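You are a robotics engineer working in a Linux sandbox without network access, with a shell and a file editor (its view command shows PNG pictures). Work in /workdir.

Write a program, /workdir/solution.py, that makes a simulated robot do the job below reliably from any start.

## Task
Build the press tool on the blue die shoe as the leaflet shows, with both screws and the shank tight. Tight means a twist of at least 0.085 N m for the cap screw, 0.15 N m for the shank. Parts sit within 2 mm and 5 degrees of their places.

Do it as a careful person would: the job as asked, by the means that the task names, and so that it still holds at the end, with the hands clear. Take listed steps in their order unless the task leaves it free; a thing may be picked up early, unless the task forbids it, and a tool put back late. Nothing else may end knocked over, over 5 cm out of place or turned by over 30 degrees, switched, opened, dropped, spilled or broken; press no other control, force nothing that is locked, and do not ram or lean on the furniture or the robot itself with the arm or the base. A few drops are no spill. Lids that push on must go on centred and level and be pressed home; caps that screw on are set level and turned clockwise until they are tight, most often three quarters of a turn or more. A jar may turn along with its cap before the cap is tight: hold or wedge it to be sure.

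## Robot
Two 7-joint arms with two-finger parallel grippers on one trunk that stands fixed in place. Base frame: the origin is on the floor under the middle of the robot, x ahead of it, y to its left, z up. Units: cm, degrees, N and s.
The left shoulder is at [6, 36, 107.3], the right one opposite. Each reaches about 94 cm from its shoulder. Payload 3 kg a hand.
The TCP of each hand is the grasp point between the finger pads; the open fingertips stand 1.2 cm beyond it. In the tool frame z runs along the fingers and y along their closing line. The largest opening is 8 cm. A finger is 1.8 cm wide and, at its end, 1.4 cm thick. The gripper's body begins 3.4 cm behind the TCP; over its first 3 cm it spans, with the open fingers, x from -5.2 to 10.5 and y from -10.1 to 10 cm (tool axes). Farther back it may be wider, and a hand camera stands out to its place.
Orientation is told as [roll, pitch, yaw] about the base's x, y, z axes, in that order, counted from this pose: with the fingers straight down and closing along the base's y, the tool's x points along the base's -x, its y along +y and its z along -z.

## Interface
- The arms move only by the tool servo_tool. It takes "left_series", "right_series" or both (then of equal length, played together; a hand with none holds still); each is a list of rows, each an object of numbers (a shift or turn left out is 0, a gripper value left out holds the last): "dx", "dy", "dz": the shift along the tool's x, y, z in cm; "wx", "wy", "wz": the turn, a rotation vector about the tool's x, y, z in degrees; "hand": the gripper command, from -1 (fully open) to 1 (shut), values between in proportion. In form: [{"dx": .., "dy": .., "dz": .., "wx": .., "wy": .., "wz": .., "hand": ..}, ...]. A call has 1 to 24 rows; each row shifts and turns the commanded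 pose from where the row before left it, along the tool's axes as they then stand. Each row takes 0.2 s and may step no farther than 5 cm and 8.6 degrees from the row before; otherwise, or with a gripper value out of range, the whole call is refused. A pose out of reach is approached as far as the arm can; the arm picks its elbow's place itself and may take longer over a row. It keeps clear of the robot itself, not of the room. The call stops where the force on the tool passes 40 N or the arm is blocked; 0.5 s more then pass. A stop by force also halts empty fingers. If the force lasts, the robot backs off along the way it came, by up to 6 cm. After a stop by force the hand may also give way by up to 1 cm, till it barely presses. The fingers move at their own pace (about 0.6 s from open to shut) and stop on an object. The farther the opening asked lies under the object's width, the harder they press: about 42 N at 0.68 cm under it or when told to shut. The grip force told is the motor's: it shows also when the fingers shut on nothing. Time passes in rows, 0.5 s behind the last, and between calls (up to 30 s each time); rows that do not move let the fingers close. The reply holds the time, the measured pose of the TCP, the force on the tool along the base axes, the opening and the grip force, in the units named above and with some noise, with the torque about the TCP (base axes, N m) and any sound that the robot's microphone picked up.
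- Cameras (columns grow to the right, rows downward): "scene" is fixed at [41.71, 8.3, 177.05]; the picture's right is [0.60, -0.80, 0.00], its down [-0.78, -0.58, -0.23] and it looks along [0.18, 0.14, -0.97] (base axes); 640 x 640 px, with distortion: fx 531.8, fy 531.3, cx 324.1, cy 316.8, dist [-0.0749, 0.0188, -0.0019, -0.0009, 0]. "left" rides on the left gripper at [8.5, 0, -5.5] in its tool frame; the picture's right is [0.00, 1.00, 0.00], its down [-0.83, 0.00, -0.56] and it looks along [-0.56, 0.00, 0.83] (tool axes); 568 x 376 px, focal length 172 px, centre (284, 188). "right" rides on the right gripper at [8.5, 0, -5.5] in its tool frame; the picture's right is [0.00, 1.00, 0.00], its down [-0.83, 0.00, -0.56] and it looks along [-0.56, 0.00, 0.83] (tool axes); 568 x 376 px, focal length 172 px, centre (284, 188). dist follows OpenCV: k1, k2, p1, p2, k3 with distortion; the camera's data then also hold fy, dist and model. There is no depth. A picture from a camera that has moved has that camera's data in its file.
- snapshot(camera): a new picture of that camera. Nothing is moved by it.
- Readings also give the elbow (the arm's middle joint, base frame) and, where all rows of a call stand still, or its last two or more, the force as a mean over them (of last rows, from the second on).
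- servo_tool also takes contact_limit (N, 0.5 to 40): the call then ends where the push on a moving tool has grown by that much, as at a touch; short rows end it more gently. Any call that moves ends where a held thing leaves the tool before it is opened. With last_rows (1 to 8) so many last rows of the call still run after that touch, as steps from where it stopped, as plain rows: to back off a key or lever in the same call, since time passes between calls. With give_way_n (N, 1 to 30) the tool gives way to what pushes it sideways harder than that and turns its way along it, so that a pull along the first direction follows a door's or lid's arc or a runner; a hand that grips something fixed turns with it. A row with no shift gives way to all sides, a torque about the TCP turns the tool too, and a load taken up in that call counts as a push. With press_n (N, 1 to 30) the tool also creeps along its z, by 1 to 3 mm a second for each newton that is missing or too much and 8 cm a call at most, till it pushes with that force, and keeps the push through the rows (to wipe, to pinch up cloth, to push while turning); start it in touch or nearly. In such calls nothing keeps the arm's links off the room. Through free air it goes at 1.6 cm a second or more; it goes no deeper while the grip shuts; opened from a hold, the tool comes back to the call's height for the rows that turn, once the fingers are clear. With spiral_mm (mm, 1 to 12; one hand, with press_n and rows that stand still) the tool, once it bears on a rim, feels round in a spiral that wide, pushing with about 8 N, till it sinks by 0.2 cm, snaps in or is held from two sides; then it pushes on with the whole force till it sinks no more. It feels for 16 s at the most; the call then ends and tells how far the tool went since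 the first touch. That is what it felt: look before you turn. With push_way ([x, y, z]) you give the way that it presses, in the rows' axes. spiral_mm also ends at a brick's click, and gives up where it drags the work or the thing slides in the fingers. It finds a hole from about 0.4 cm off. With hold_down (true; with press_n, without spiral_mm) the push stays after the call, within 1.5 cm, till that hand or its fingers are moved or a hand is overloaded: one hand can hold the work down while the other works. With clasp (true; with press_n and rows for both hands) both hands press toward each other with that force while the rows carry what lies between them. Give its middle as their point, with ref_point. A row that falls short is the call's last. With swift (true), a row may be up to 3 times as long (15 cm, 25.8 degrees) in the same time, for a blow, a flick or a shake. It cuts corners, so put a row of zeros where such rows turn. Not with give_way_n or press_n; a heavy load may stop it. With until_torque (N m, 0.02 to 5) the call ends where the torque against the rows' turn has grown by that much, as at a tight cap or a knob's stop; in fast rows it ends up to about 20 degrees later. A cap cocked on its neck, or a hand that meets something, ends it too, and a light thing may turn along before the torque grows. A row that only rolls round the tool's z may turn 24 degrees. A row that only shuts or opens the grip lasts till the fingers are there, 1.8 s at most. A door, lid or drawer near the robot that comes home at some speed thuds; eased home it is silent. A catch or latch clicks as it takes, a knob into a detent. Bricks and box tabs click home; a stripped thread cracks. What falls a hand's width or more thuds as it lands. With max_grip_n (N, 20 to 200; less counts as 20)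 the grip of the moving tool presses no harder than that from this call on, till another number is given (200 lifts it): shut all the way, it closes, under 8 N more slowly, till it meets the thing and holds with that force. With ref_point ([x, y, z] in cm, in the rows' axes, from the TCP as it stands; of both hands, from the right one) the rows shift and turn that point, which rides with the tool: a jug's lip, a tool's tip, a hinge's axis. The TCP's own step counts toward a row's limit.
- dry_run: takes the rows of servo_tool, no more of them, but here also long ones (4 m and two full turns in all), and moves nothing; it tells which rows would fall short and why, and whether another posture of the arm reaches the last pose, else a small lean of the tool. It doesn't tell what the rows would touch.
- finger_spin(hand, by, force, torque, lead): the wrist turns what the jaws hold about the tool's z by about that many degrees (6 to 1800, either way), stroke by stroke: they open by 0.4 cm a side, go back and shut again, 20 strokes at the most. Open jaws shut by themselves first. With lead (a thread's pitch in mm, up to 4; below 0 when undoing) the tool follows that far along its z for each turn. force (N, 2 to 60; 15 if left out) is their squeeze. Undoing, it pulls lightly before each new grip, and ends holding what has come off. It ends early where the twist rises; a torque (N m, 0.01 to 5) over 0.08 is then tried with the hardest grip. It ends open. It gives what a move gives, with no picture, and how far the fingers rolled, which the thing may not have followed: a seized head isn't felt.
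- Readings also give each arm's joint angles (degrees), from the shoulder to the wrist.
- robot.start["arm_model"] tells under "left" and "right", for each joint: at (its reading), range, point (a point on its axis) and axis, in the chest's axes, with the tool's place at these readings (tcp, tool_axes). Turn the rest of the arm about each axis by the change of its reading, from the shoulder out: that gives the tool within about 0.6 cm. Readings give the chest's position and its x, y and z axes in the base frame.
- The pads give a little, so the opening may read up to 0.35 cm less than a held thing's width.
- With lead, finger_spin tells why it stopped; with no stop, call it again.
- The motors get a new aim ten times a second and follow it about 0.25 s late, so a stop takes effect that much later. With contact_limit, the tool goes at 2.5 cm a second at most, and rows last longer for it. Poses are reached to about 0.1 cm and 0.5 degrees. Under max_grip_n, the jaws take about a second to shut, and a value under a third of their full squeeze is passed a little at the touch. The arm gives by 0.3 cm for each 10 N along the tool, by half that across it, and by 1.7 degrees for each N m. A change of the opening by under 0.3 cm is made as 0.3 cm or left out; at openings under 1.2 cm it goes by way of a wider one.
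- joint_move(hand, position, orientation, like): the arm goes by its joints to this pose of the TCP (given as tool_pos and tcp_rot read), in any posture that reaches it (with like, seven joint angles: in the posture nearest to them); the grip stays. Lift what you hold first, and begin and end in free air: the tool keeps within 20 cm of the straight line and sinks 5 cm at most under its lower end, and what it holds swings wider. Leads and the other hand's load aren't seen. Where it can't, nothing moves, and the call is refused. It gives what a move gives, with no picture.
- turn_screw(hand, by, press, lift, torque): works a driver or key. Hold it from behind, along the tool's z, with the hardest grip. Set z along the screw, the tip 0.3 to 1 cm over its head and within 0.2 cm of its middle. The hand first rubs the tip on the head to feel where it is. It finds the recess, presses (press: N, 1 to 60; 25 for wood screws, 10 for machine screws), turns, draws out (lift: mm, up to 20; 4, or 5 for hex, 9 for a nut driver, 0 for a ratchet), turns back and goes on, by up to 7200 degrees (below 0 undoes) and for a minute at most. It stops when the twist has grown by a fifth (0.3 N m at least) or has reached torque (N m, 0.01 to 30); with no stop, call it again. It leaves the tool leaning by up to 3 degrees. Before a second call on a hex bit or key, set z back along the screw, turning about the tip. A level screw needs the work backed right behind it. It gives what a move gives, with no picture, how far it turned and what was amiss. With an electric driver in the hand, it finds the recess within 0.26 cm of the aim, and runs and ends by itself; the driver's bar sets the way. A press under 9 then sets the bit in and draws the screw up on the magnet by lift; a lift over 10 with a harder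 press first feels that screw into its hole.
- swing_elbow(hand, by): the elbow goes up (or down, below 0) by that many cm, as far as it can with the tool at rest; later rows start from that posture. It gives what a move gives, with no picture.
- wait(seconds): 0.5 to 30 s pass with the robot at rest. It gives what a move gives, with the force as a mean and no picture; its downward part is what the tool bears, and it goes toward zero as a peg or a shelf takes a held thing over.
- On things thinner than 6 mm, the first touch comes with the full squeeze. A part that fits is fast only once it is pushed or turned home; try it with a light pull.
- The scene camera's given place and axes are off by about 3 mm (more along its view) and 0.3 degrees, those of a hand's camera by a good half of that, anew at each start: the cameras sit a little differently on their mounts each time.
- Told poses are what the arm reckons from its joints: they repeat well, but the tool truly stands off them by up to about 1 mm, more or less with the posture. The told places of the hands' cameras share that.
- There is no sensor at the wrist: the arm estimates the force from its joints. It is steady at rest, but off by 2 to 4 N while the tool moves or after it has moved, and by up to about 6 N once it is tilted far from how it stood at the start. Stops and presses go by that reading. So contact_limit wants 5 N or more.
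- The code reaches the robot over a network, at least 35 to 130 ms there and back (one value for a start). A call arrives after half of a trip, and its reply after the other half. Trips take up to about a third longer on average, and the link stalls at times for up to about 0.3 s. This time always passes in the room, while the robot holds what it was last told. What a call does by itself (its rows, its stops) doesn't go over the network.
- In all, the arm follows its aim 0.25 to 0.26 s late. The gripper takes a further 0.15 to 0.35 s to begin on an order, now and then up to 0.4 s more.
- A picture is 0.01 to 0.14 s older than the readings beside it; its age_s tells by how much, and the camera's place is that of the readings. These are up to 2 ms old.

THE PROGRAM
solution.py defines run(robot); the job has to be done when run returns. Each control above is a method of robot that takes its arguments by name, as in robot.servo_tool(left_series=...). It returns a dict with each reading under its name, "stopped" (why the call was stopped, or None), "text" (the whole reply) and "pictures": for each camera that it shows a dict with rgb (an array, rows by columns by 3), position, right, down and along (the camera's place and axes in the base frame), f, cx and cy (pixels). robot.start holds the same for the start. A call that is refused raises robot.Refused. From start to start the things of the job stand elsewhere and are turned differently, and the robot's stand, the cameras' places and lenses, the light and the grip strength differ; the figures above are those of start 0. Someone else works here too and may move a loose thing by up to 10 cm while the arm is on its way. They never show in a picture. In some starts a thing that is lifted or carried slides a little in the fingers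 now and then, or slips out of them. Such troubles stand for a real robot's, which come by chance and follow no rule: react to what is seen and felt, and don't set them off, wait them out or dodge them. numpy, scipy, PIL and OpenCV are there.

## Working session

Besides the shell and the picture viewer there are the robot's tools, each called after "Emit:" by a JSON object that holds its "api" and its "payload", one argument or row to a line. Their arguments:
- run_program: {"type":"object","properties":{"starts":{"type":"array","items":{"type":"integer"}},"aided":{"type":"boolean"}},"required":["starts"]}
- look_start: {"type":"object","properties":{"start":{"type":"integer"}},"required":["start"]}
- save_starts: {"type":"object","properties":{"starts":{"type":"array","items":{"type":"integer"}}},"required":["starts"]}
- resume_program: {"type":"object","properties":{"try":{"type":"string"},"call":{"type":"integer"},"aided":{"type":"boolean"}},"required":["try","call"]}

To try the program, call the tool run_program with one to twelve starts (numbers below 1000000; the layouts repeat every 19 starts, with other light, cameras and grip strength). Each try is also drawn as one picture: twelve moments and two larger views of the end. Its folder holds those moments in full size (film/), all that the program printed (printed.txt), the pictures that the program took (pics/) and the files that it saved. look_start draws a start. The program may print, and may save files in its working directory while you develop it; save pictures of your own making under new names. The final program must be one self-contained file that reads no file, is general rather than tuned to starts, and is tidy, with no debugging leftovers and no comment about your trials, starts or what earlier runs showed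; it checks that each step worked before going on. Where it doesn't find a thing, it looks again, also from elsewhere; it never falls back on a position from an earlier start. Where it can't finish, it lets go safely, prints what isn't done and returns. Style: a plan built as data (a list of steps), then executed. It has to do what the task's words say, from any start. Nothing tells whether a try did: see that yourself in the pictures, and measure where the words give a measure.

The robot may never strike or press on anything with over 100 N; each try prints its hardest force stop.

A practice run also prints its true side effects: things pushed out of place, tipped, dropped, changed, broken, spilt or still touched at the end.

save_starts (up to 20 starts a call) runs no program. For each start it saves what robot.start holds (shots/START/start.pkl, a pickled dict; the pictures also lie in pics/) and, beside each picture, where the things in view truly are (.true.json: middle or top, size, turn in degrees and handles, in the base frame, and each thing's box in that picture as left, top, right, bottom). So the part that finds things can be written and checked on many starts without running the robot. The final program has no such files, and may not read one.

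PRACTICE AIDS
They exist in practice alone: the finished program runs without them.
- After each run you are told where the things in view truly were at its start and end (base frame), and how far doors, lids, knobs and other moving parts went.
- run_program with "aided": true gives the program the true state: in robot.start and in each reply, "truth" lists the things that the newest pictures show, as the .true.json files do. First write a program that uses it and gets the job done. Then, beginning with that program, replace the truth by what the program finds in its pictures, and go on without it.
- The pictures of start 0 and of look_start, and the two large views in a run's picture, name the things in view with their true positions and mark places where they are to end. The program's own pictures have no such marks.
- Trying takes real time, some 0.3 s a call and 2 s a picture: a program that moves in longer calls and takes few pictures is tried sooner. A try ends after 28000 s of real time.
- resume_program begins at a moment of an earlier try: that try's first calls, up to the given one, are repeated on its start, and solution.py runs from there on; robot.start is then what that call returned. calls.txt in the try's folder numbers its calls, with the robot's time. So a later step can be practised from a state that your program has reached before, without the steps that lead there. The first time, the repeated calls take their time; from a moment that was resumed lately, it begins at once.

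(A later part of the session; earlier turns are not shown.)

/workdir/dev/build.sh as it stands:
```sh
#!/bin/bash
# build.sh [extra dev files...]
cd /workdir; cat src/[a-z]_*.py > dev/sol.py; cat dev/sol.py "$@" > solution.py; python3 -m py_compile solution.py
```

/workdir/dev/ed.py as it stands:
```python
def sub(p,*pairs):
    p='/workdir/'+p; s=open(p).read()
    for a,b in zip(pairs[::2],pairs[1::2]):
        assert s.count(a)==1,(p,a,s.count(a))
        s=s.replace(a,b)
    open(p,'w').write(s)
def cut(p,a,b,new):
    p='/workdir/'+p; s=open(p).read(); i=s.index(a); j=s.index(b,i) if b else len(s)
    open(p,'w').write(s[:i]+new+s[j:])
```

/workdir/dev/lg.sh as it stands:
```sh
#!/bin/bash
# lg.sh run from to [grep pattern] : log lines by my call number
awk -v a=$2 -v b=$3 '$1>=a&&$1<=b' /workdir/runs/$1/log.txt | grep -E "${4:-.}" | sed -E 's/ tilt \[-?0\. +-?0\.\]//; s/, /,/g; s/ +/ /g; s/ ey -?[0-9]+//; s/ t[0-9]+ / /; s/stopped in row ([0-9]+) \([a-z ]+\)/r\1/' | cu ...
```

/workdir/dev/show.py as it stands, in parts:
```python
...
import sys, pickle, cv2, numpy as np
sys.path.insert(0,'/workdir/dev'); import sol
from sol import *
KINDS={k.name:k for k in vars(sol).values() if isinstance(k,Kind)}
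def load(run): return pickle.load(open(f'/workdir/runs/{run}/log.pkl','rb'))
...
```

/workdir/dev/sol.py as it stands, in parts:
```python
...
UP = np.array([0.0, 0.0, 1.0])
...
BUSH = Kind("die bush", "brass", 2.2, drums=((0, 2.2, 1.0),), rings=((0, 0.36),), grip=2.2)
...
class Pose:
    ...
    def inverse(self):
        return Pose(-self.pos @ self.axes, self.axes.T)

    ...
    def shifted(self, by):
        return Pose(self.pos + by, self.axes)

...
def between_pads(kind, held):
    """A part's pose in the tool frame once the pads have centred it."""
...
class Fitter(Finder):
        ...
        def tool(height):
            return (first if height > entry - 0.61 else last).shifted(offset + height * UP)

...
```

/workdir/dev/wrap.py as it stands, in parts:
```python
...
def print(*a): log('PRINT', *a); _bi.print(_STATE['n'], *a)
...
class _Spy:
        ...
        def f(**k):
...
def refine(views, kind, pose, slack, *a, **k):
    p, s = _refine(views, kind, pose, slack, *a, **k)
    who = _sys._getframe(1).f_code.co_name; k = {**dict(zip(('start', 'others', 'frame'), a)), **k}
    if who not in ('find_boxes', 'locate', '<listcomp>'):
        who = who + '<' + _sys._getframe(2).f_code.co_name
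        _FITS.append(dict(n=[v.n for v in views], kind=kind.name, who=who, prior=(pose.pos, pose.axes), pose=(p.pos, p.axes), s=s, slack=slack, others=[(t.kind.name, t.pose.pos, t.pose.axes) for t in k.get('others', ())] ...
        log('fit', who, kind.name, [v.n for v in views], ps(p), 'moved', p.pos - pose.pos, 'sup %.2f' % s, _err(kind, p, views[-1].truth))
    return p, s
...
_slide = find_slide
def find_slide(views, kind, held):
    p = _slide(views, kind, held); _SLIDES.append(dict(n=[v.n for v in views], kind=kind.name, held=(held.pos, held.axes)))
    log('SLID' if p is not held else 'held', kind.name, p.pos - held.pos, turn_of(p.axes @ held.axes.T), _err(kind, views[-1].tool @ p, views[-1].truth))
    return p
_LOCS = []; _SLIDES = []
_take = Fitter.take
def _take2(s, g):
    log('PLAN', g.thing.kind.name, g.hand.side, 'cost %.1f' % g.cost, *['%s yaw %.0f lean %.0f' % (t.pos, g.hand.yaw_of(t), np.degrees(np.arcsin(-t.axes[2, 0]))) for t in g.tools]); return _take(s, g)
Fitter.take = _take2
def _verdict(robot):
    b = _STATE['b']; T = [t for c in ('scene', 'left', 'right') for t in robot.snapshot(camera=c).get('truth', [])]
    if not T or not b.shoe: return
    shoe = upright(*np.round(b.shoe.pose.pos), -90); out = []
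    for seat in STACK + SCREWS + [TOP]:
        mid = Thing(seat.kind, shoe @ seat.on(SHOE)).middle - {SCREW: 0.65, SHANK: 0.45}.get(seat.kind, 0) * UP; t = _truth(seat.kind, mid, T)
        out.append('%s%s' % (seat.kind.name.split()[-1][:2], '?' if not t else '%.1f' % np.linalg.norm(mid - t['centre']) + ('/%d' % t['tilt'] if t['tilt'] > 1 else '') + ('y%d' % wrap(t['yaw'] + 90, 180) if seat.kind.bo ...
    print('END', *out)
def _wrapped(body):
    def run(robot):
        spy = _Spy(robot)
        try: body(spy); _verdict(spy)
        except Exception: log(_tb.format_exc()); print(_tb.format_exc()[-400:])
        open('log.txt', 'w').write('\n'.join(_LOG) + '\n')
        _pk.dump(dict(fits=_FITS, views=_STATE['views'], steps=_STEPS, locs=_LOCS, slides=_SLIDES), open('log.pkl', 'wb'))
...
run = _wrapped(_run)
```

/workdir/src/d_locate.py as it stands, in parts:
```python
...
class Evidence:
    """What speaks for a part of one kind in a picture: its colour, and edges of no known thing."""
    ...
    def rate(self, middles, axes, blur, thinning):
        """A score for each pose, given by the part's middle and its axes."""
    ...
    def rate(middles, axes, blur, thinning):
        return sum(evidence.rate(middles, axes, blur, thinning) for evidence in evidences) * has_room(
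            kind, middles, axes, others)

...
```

View /tmp/o.png

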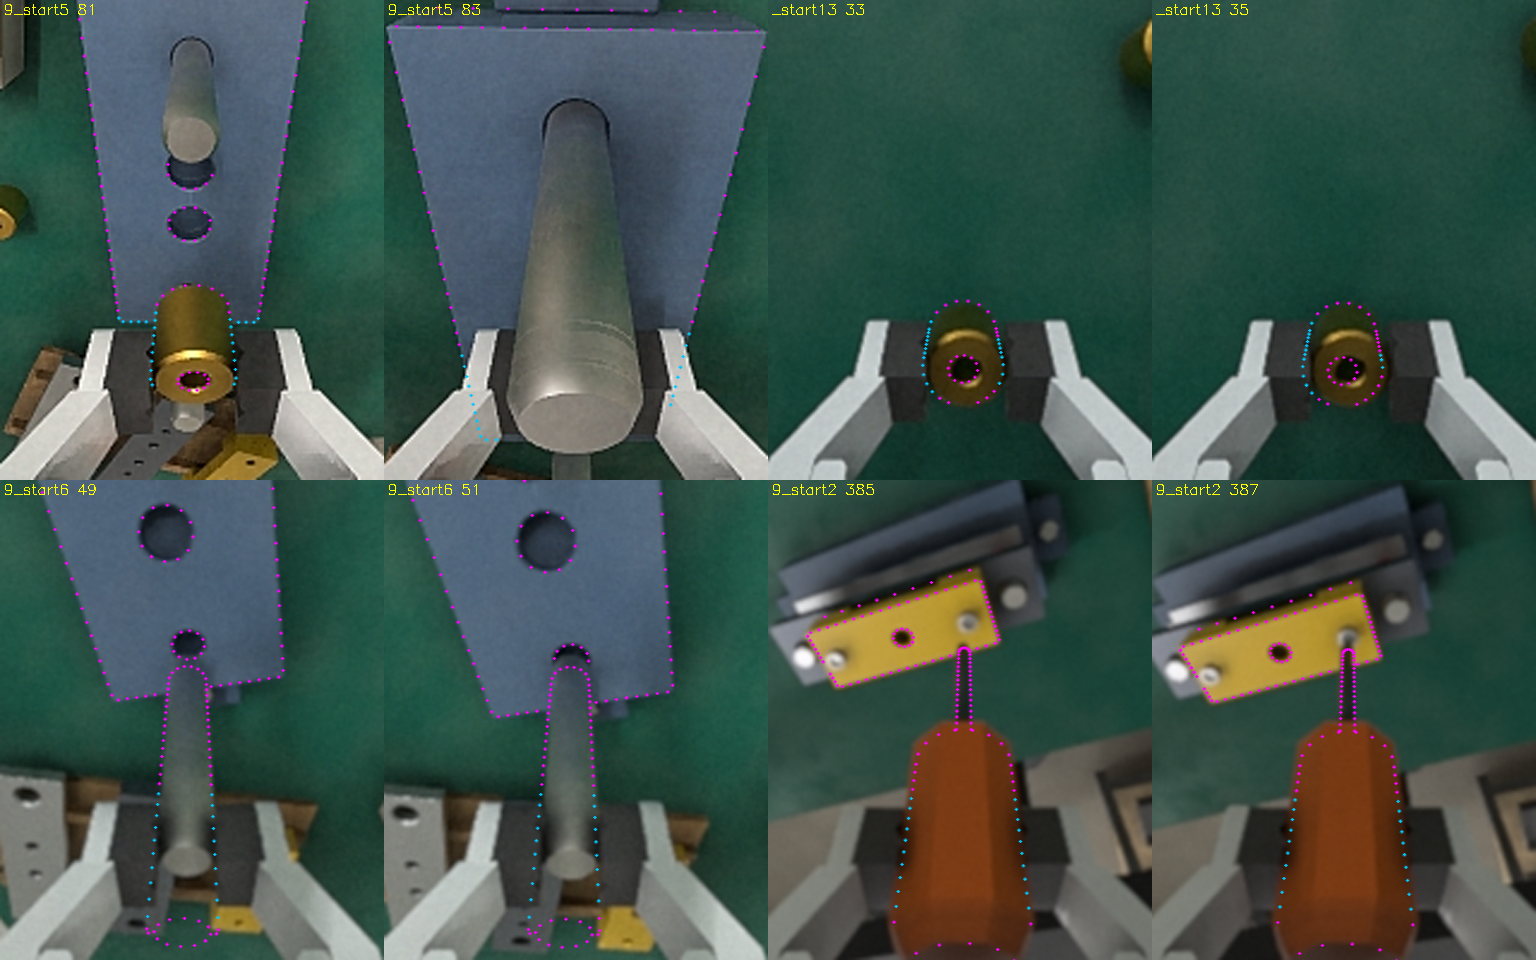

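```bash
cd /workdir && python3 - <<'E'
import sys; sys.path.insert(0,'/workdir/dev')
from ed import *
cut('src/d_locate.py','def find_slide',None,'''def find_slide(views, kind, held):
    """A part's pose in the tool frame: held, unless all the views show plainly that it has slid."""
    def support(pose):
        return np.array([refine([view], kind, view.tool @ pose, (0.03, 0.03, 0.03, 0.3, 0.3, 0), frame=view.tool)[1]
                         for view in views])

    sideways = np.arange(-2.4, 2.5, 0.15) if kind.box else np.arange(-0.3, 0.4, 0.1)
    aside, drop, swing = map(np.ravel, np.meshgrid(sideways, np.arange(-0.9, 2.4, 0.1), np.arange(-24, 25, 1.5)))
    down = -views[-1].tool.axes[2]
    swings = Rotation.from_rotvec(np.outer(swing, [0, 1, 0]), degrees=True).as_matrix()
    middles = swings @ held.out(kind.height / 2 * UP) + np.c_[aside, drop] @ [np.cross([0, 1, 0], down), down]
    axes = swings @ held.axes
    scores = np.min([Evidence(view, kind, ()).rate(view.tool.out(middles), view.tool.axes @ axes, 1.0, 1)
                     for view in views], 0)
    change = np.linalg.norm([3 * aside, drop, swing / 4], axis=0)
    best = np.argmax(scores - 0.02 * change)
    slid = Pose(middles[best] - kind.height / 2 * axes[best, :, 2], axes[best])
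    find_slide.info = (aside[best], drop[best], swing[best], scores[best], scores[change < 0.4].max(), *support(slid), *support(held))
    if scores[best] > scores[change < 0.4].max() + 0.05 and (support(slid) > support(held) + 0.08).all():
        return slid
    return held
''')
E
dev/build.sh dev/wrap.py; cat > dev/t_slide.py <<'E'
import os; os.environ['OMP_NUM_THREADS']=os.environ['OPENBLAS_NUM_THREADS']='1'
import sys,time,glob; sys.path.insert(0,'/workdir/dev')
from show import *
from multiprocessing import Pool
np.set_printoptions(precision=2, suppress=True, linewidth=200); cv2.setNumThreads(1)
def cases(run):
    d=load(run)
    if 'slides' in d:
        for s in d['slides']:
            vs=[view(d,n) for n in s['n']]; yield KINDS[s['kind']],vs,Pose(*s['held'])
        return
    F=[f for f in d['fits'] if f['who'].startswith('check_load')]
    for a,b in zip(F,F[1:]):
        if b['n'][0]-a['n'][0]!=2 or a['kind']!=b['kind']: continue
        kind=KINDS[a['kind']]; vs=[view(d,f['n'][0]) for f in (a,a if kind is BUSH else b)]
        yield kind,vs,between_pads(kind,vs[0].tool.inverse()@Pose(*a['prior']))
def job(run):
    out=[]
    for kind,vs,held0 in cases(run):
        T=[t for t in vs[1].truth if t['name']==kind.name]
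        def err(h):
            m=(vs[1].tool@h).out([0,0,kind.height/2]); return min((m-t['centre'] for t in T),key=np.linalg.norm) if T else np.zeros(3)
        for fake in (0,0.6):
            held=held0.shifted(fake*vs[1].tool.axes[2]); p=find_slide(vs,kind,held)
            out.append((fake,np.linalg.norm(err(p))>.3 or (not fake and p is not held),'%s %d %s fake %.1f slid=%d %s -> %s %s'%(run[1:3]+run[9:],vs[0].n,kind.name[-6:],fake,p is not held,err(held),err(p),np.array(getattr(find_slide,'info',[])))))
    return out
if __name__=='__main__':
    R=sum(Pool(2).map(job,[r.split('/')[-1] for r in sorted(glob.glob('/workdir/runs/'+sys.argv[1]))]),[])
    print(len(R)); [print(r[2]) for r in sorted(R) if r[1]]
E
time python3 dev/t_slide.py '019_*'
```

```text
98
1913 33 e bush fake 0.0 slid=1 [0.11 0.07 0.04] -> [ 0.11 -0.16 -0.15] [-0.1   0.2  -4.5   0.78  0.72  0.83  0.83  0.58  0.58]
192 147 spring fake 0.0 slid=1 [-0.05 -0.08  0.03] -> [-0.05 -0.2  -0.26] [-0.2   0.3   4.5   0.82  0.74  0.96  0.88  0.57  0.52]
192 385 driver fake 0.0 slid=0 [-0.26  0.16 -0.08] -> [-0.26  0.16 -0.08] [-0.2   1.    0.    0.84  0.78  0.62  0.61  0.57  0.59]
192 426 driver fake 0.0 slid=1 [ 0.31  0.48 -0.13] -> [ 0.1   0.13 -0.04] [ 0.3  -0.1   1.5   0.89  0.82  0.73  0.82  0.6   0.64]
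196 32 pillar fake 0.0 slid=0 [0.15 0.14 0.25] -> [0.15 0.14 0.25] [-0.2   0.2  -1.5   0.78  0.77  0.89  0.79  0.67  0.63]
196 49 pillar fake 0.0 slid=0 [0.23 0.29 1.78] -> [0.23 0.29 1.78] [  0.2    1.1  -22.5    0.8    0.54   0.53   0.49   0.61   0.52]
198 67 e bush fake 0.0 slid=1 [0.02 0.01 0.03] -> [ 0.02 -0.25 -0.28] [-0.3   0.3   1.5   0.88  0.83  1.    1.    0.77  0.77]
1913 101 e bush fake 0.6 slid=1 [0.05 0.23 0.54] -> [ 0.05  0.39 -0.26] [-0.2   0.8   3.    0.97  0.54  0.96  0.96  0.16  0.16]
1913 162 spring fake 0.6 slid=1 [0.15 0.26 0.62] -> [ 0.18  0.44 -0.18] [-0.2   0.8   1.5   0.87  0.58  0.75  0.75  0.35  0.35]
1913 84 e bush fake 0.6 slid=1 [0.17 0.19 0.62] -> [ 0.27  0.31 -0.18] [-0.2   0.8   3.    0.98  0.49  1.    1.    0.05  0.05]
192 147 spring fake 0.6 slid=1 [-0.05 -0.08  0.63] -> [-0.05 -0.33 -0.36] [-0.3   1.    6.    0.82  0.56  0.83  0.79  0.55  0.55]
192 200 punch fake 0.6 slid=0 [-0.04 -0.18  0.57] -> [-0.04 -0.18  0.57] [0.   0.5  0.   0.64 0.61 0.84 0.89 0.68 0.76]
192 279  screw fake 0.6 slid=0 [ 0.04 -0.15  0.65] -> [ 0.04 -0.15  0.65] [ 0.    0.6  -3.    0.81  0.68  0.5   0.68  0.5   0.44]
192 34 spring fake 0.6 slid=0 [ 0.07 -0.11  0.57] -> [ 0.07 -0.11  0.57] [-0.3   0.9   3.    0.79  0.74  0.75  0.71  0.2   0.25]
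192 343 driver fake 0.6 slid=0 [-0.06  0.12  0.67] -> [-0.06  0.12  0.67] [ 0.1   1.5  -9.    0.82  0.54  0.6   0.52  0.52  0.52]
192 50 pillar fake 0.6 slid=1 [-0.11 -0.01  0.66] -> [-0.11 -0.31 -0.04] [-0.3   0.7   0.    0.66  0.53  0.87  0.8   0.59  0.59]
192 86 e bush fake 0.6 slid=1 [ 0.1  -0.02  0.6 ] -> [ 0.21 -0.11 -0.3 ] [-0.2   0.9   4.5   0.85  0.54  1.    1.    0.    0.  ]
194 32 pillar fake 0.6 slid=1 [ 0.03 -0.03  0.61] -> [ 0.03 -0.33 -0.09] [-0.3   0.7   0.    0.67  0.55  0.96  0.84  0.72  0.57]
195 116  plate fake 0.6 slid=1 [ 0.   -0.23  0.67] -> [0.   2.04 1.54] [-2.25 -0.9  13.5   0.92  0.63  0.8   0.73  0.18  0.17]
196 49 pillar fake 0.6 slid=0 [0.23 0.29 2.38] -> [0.23 0.29 2.38] [  0.2    1.5  -22.5    0.81   0.51   0.53   0.6    0.57   0.48]
197 146 spring fake 0.6 slid=1 [-0.18  0.08  0.6 ] -> [-0.18  0.27 -0.2 ] [-0.2   0.8   1.5   0.84  0.55  0.67  0.75  0.45  0.35]
197 211 punch fake 0.6 slid=0 [-0.15 -0.1   0.49] -> [-0.15 -0.1   0.49] [-0.1   0.8  -7.5   0.56  0.5   0.87  0.68  0.84  0.76]
197 32 pillar fake 0.6 slid=1 [-0.12 -0.09  0.44] -> [-0.09 -0.28 -0.16] [-0.2   0.6   0.    0.75  0.6   0.83  0.89  0.67  0.52]
197 49 pillar fake 0.6 slid=0 [-0.19  0.09  0.62] -> [-0.19  0.09  0.62] [-0.3   0.7   0.    0.75  0.61  0.76  0.83  0.69  0.65]
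197 66 e bush fake 0.6 slid=1 [-0.16  0.04  0.56] -> [-0.17 -0.24 -0.24] [-0.3   0.8   1.5   0.89  0.48  1.    1.    0.22  0.22]
197 86 e bush fake 0.6 slid=1 [-0.13  0.02  0.61] -> [-0.14  0.29 -0.3 ] [-0.3   0.9   3.    0.9   0.44  0.95  0.95  0.33  0.33]
198 67 e bush fake 0.6 slid=1 [0.02 0.01 0.63] -> [ 0.02 -0.27 -0.28] [-0.3   0.9   1.5   0.89  0.5   1.    1.    0.33  0.33]
198 87 e bush fake 0.6 slid=1 [0.18 0.04 0.63] -> [ 0.18  0.3  -0.17] [-0.3   0.8   3.    0.9   0.54  1.    1.    0.33  0.33]
real	0m25.963s
user	0m38.594s
sys	0m6.301s
```

```bash
cd /workdir && python3 - <<'E'
import sys; sys.path.insert(0,'/workdir/dev')
from ed import *
sub('src/d_locate.py','if kind.box else np.arange(-0.3, 0.4, 0.1)','if kind.box else [0]','np.arange(-24, 25, 1.5)','np.arange(-24, 25, 1 + bool(kind.box))','[3 * aside, drop, swing / 4]','[2 * aside, drop, swing / 2]',
'scores[change < 0.4].max() + 0.05 and (support(slid) > support(held) + 0.08).all()','scores[change < 0.15].max() + 0.05 and np.mean(support(slid) - support(held)) > 0.05','scores[change < 0.4].max(), *','scores[change < 0.15].max(), *')
E
dev/build.sh dev/wrap.py; python3 dev/t_slide.py '019_*'; dev/lg.sh 019_start6 30 52 check_load
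```

```text
98
1913 33 e bush fake 0.0 slid=1 [0.11 0.07 0.04] -> [ 0.11 -0.04  0.04] [ 0.   -0.   -4.    0.78  0.7   0.96  0.96  0.58  0.58]
192 147 spring fake 0.0 slid=1 [-0.05 -0.08  0.03] -> [-0.05 -0.06 -0.17] [0.   0.2  1.   0.75 0.7  0.76 0.76 0.57 0.52]
192 385 driver fake 0.0 slid=0 [-0.26  0.16 -0.08] -> [-0.26  0.16 -0.08] [ 0.    0.9  -1.    0.84  0.75  0.62  0.6   0.57  0.59]
192 426 driver fake 0.0 slid=0 [ 0.31  0.48 -0.13] -> [ 0.31  0.48 -0.13] [ 0.    0.9  -1.    0.86  0.77  0.6   0.58  0.6   0.64]
192 69 pillar fake 0.0 slid=1 [ 0.04 -0.04  0.1 ] -> [0.07 0.06 0.11] [ 0.   -0.   -2.    0.86  0.8   0.95  0.9   0.78  0.71]
195 116  plate fake 0.0 slid=1 [ 0.   -0.23  0.07] -> [ 0.   -0.06 -0.02] [-0.15  0.1  -2.    0.79  0.7   0.5   0.41  0.35  0.3 ]
196 32 pillar fake 0.0 slid=0 [0.15 0.14 0.25] -> [0.15 0.14 0.25] [ 0.    0.1  -2.    0.77  0.73  0.87  0.81  0.67  0.63]
196 49 pillar fake 0.0 slid=1 [0.23 0.29 1.78] -> [0.21 0.19 0.38] [ 0.    1.4  -2.    0.69  0.52  0.66  0.7   0.61  0.52]
197 128 spring fake 0.0 slid=1 [-0.05 -0.15 -0.01] -> [-0.05 -0.13 -0.21] [0.   0.2  1.   0.8  0.73 0.83 0.83 0.58 0.75]
198 32 pillar fake 0.0 slid=1 [-0.02  0.17  0.1 ] -> [0.   0.03 0.11] [ 0.   -0.   -3.    0.75  0.66  0.78  0.81  0.77  0.71]
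1913 65 pillar fake 0.6 slid=0 [-0.05  0.19  0.76] -> [-0.05  0.19  0.76] [ 0.    0.5  -1.    0.65  0.5   0.75  0.54  0.64  0.61]
192 343 driver fake 0.6 slid=0 [-0.06  0.12  0.67] -> [-0.06  0.12  0.67] [ 0.    1.6  -9.    0.82  0.48  0.58  0.48  0.52  0.52]
192 385 driver fake 0.6 slid=1 [-0.26  0.16  0.52] -> [-0.32  0.18 -0.97] [ 0.    1.5  -1.    0.84  0.52  0.62  0.57  0.41  0.49]
192 426 driver fake 0.6 slid=1 [0.31 0.48 0.47] -> [ 0.35  0.54 -1.02] [ 0.    1.5  -1.    0.87  0.53  0.58  0.58  0.46  0.47]
196 49 pillar fake 0.6 slid=1 [0.23 0.29 2.38] -> [0.21 0.17 0.38] [ 0.    2.   -3.    0.69  0.49  0.77  0.76  0.57  0.48]
197 211 punch fake 0.6 slid=0 [-0.15 -0.1   0.49] -> [-0.15 -0.1   0.49] [0.   1.   1.   0.52 0.49 0.63 0.82 0.84 0.76]
32 fit check_load<bring guide pillar [32] [61.15 -6.89 79.34] yaw -120.1 tilt [-0.2 -0.1] moved [ 0.04 0. -0.06] sup 0.70 TRUE err [0.03 0.1 0.14] y-120.0 t0
34 fit check_load<bring guide pillar [34] [61.16 -6.78 77.95] yaw -120.1 tilt [-0.2 -0.1] moved [ 0.06 -0. 0.02] sup 0.47 TRUE err [0.05 0.11 0.15] y-120.0 t0
49 fit check_load<bring guide pillar [49] [ 61.11 -19.21 79.41] yaw -119.7 moved [ 0.05 -0.01 -0.02] sup 0.50 TRUE err [0.11 0.29 1.81] y-113.0 t0
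51 fit check_load<bring guide pillar [51] [ 61.11 -19.22 78.16] yaw -120.2 tilt [ 0. -0.] moved [ 0.03 -0. -0.01] sup 0.39 TRUE err [0.11 0.28 1.76] y-114.0 t1
```

```bash
cd /workdir && cp -r src bak/src_021
```

```text
(no output)
```

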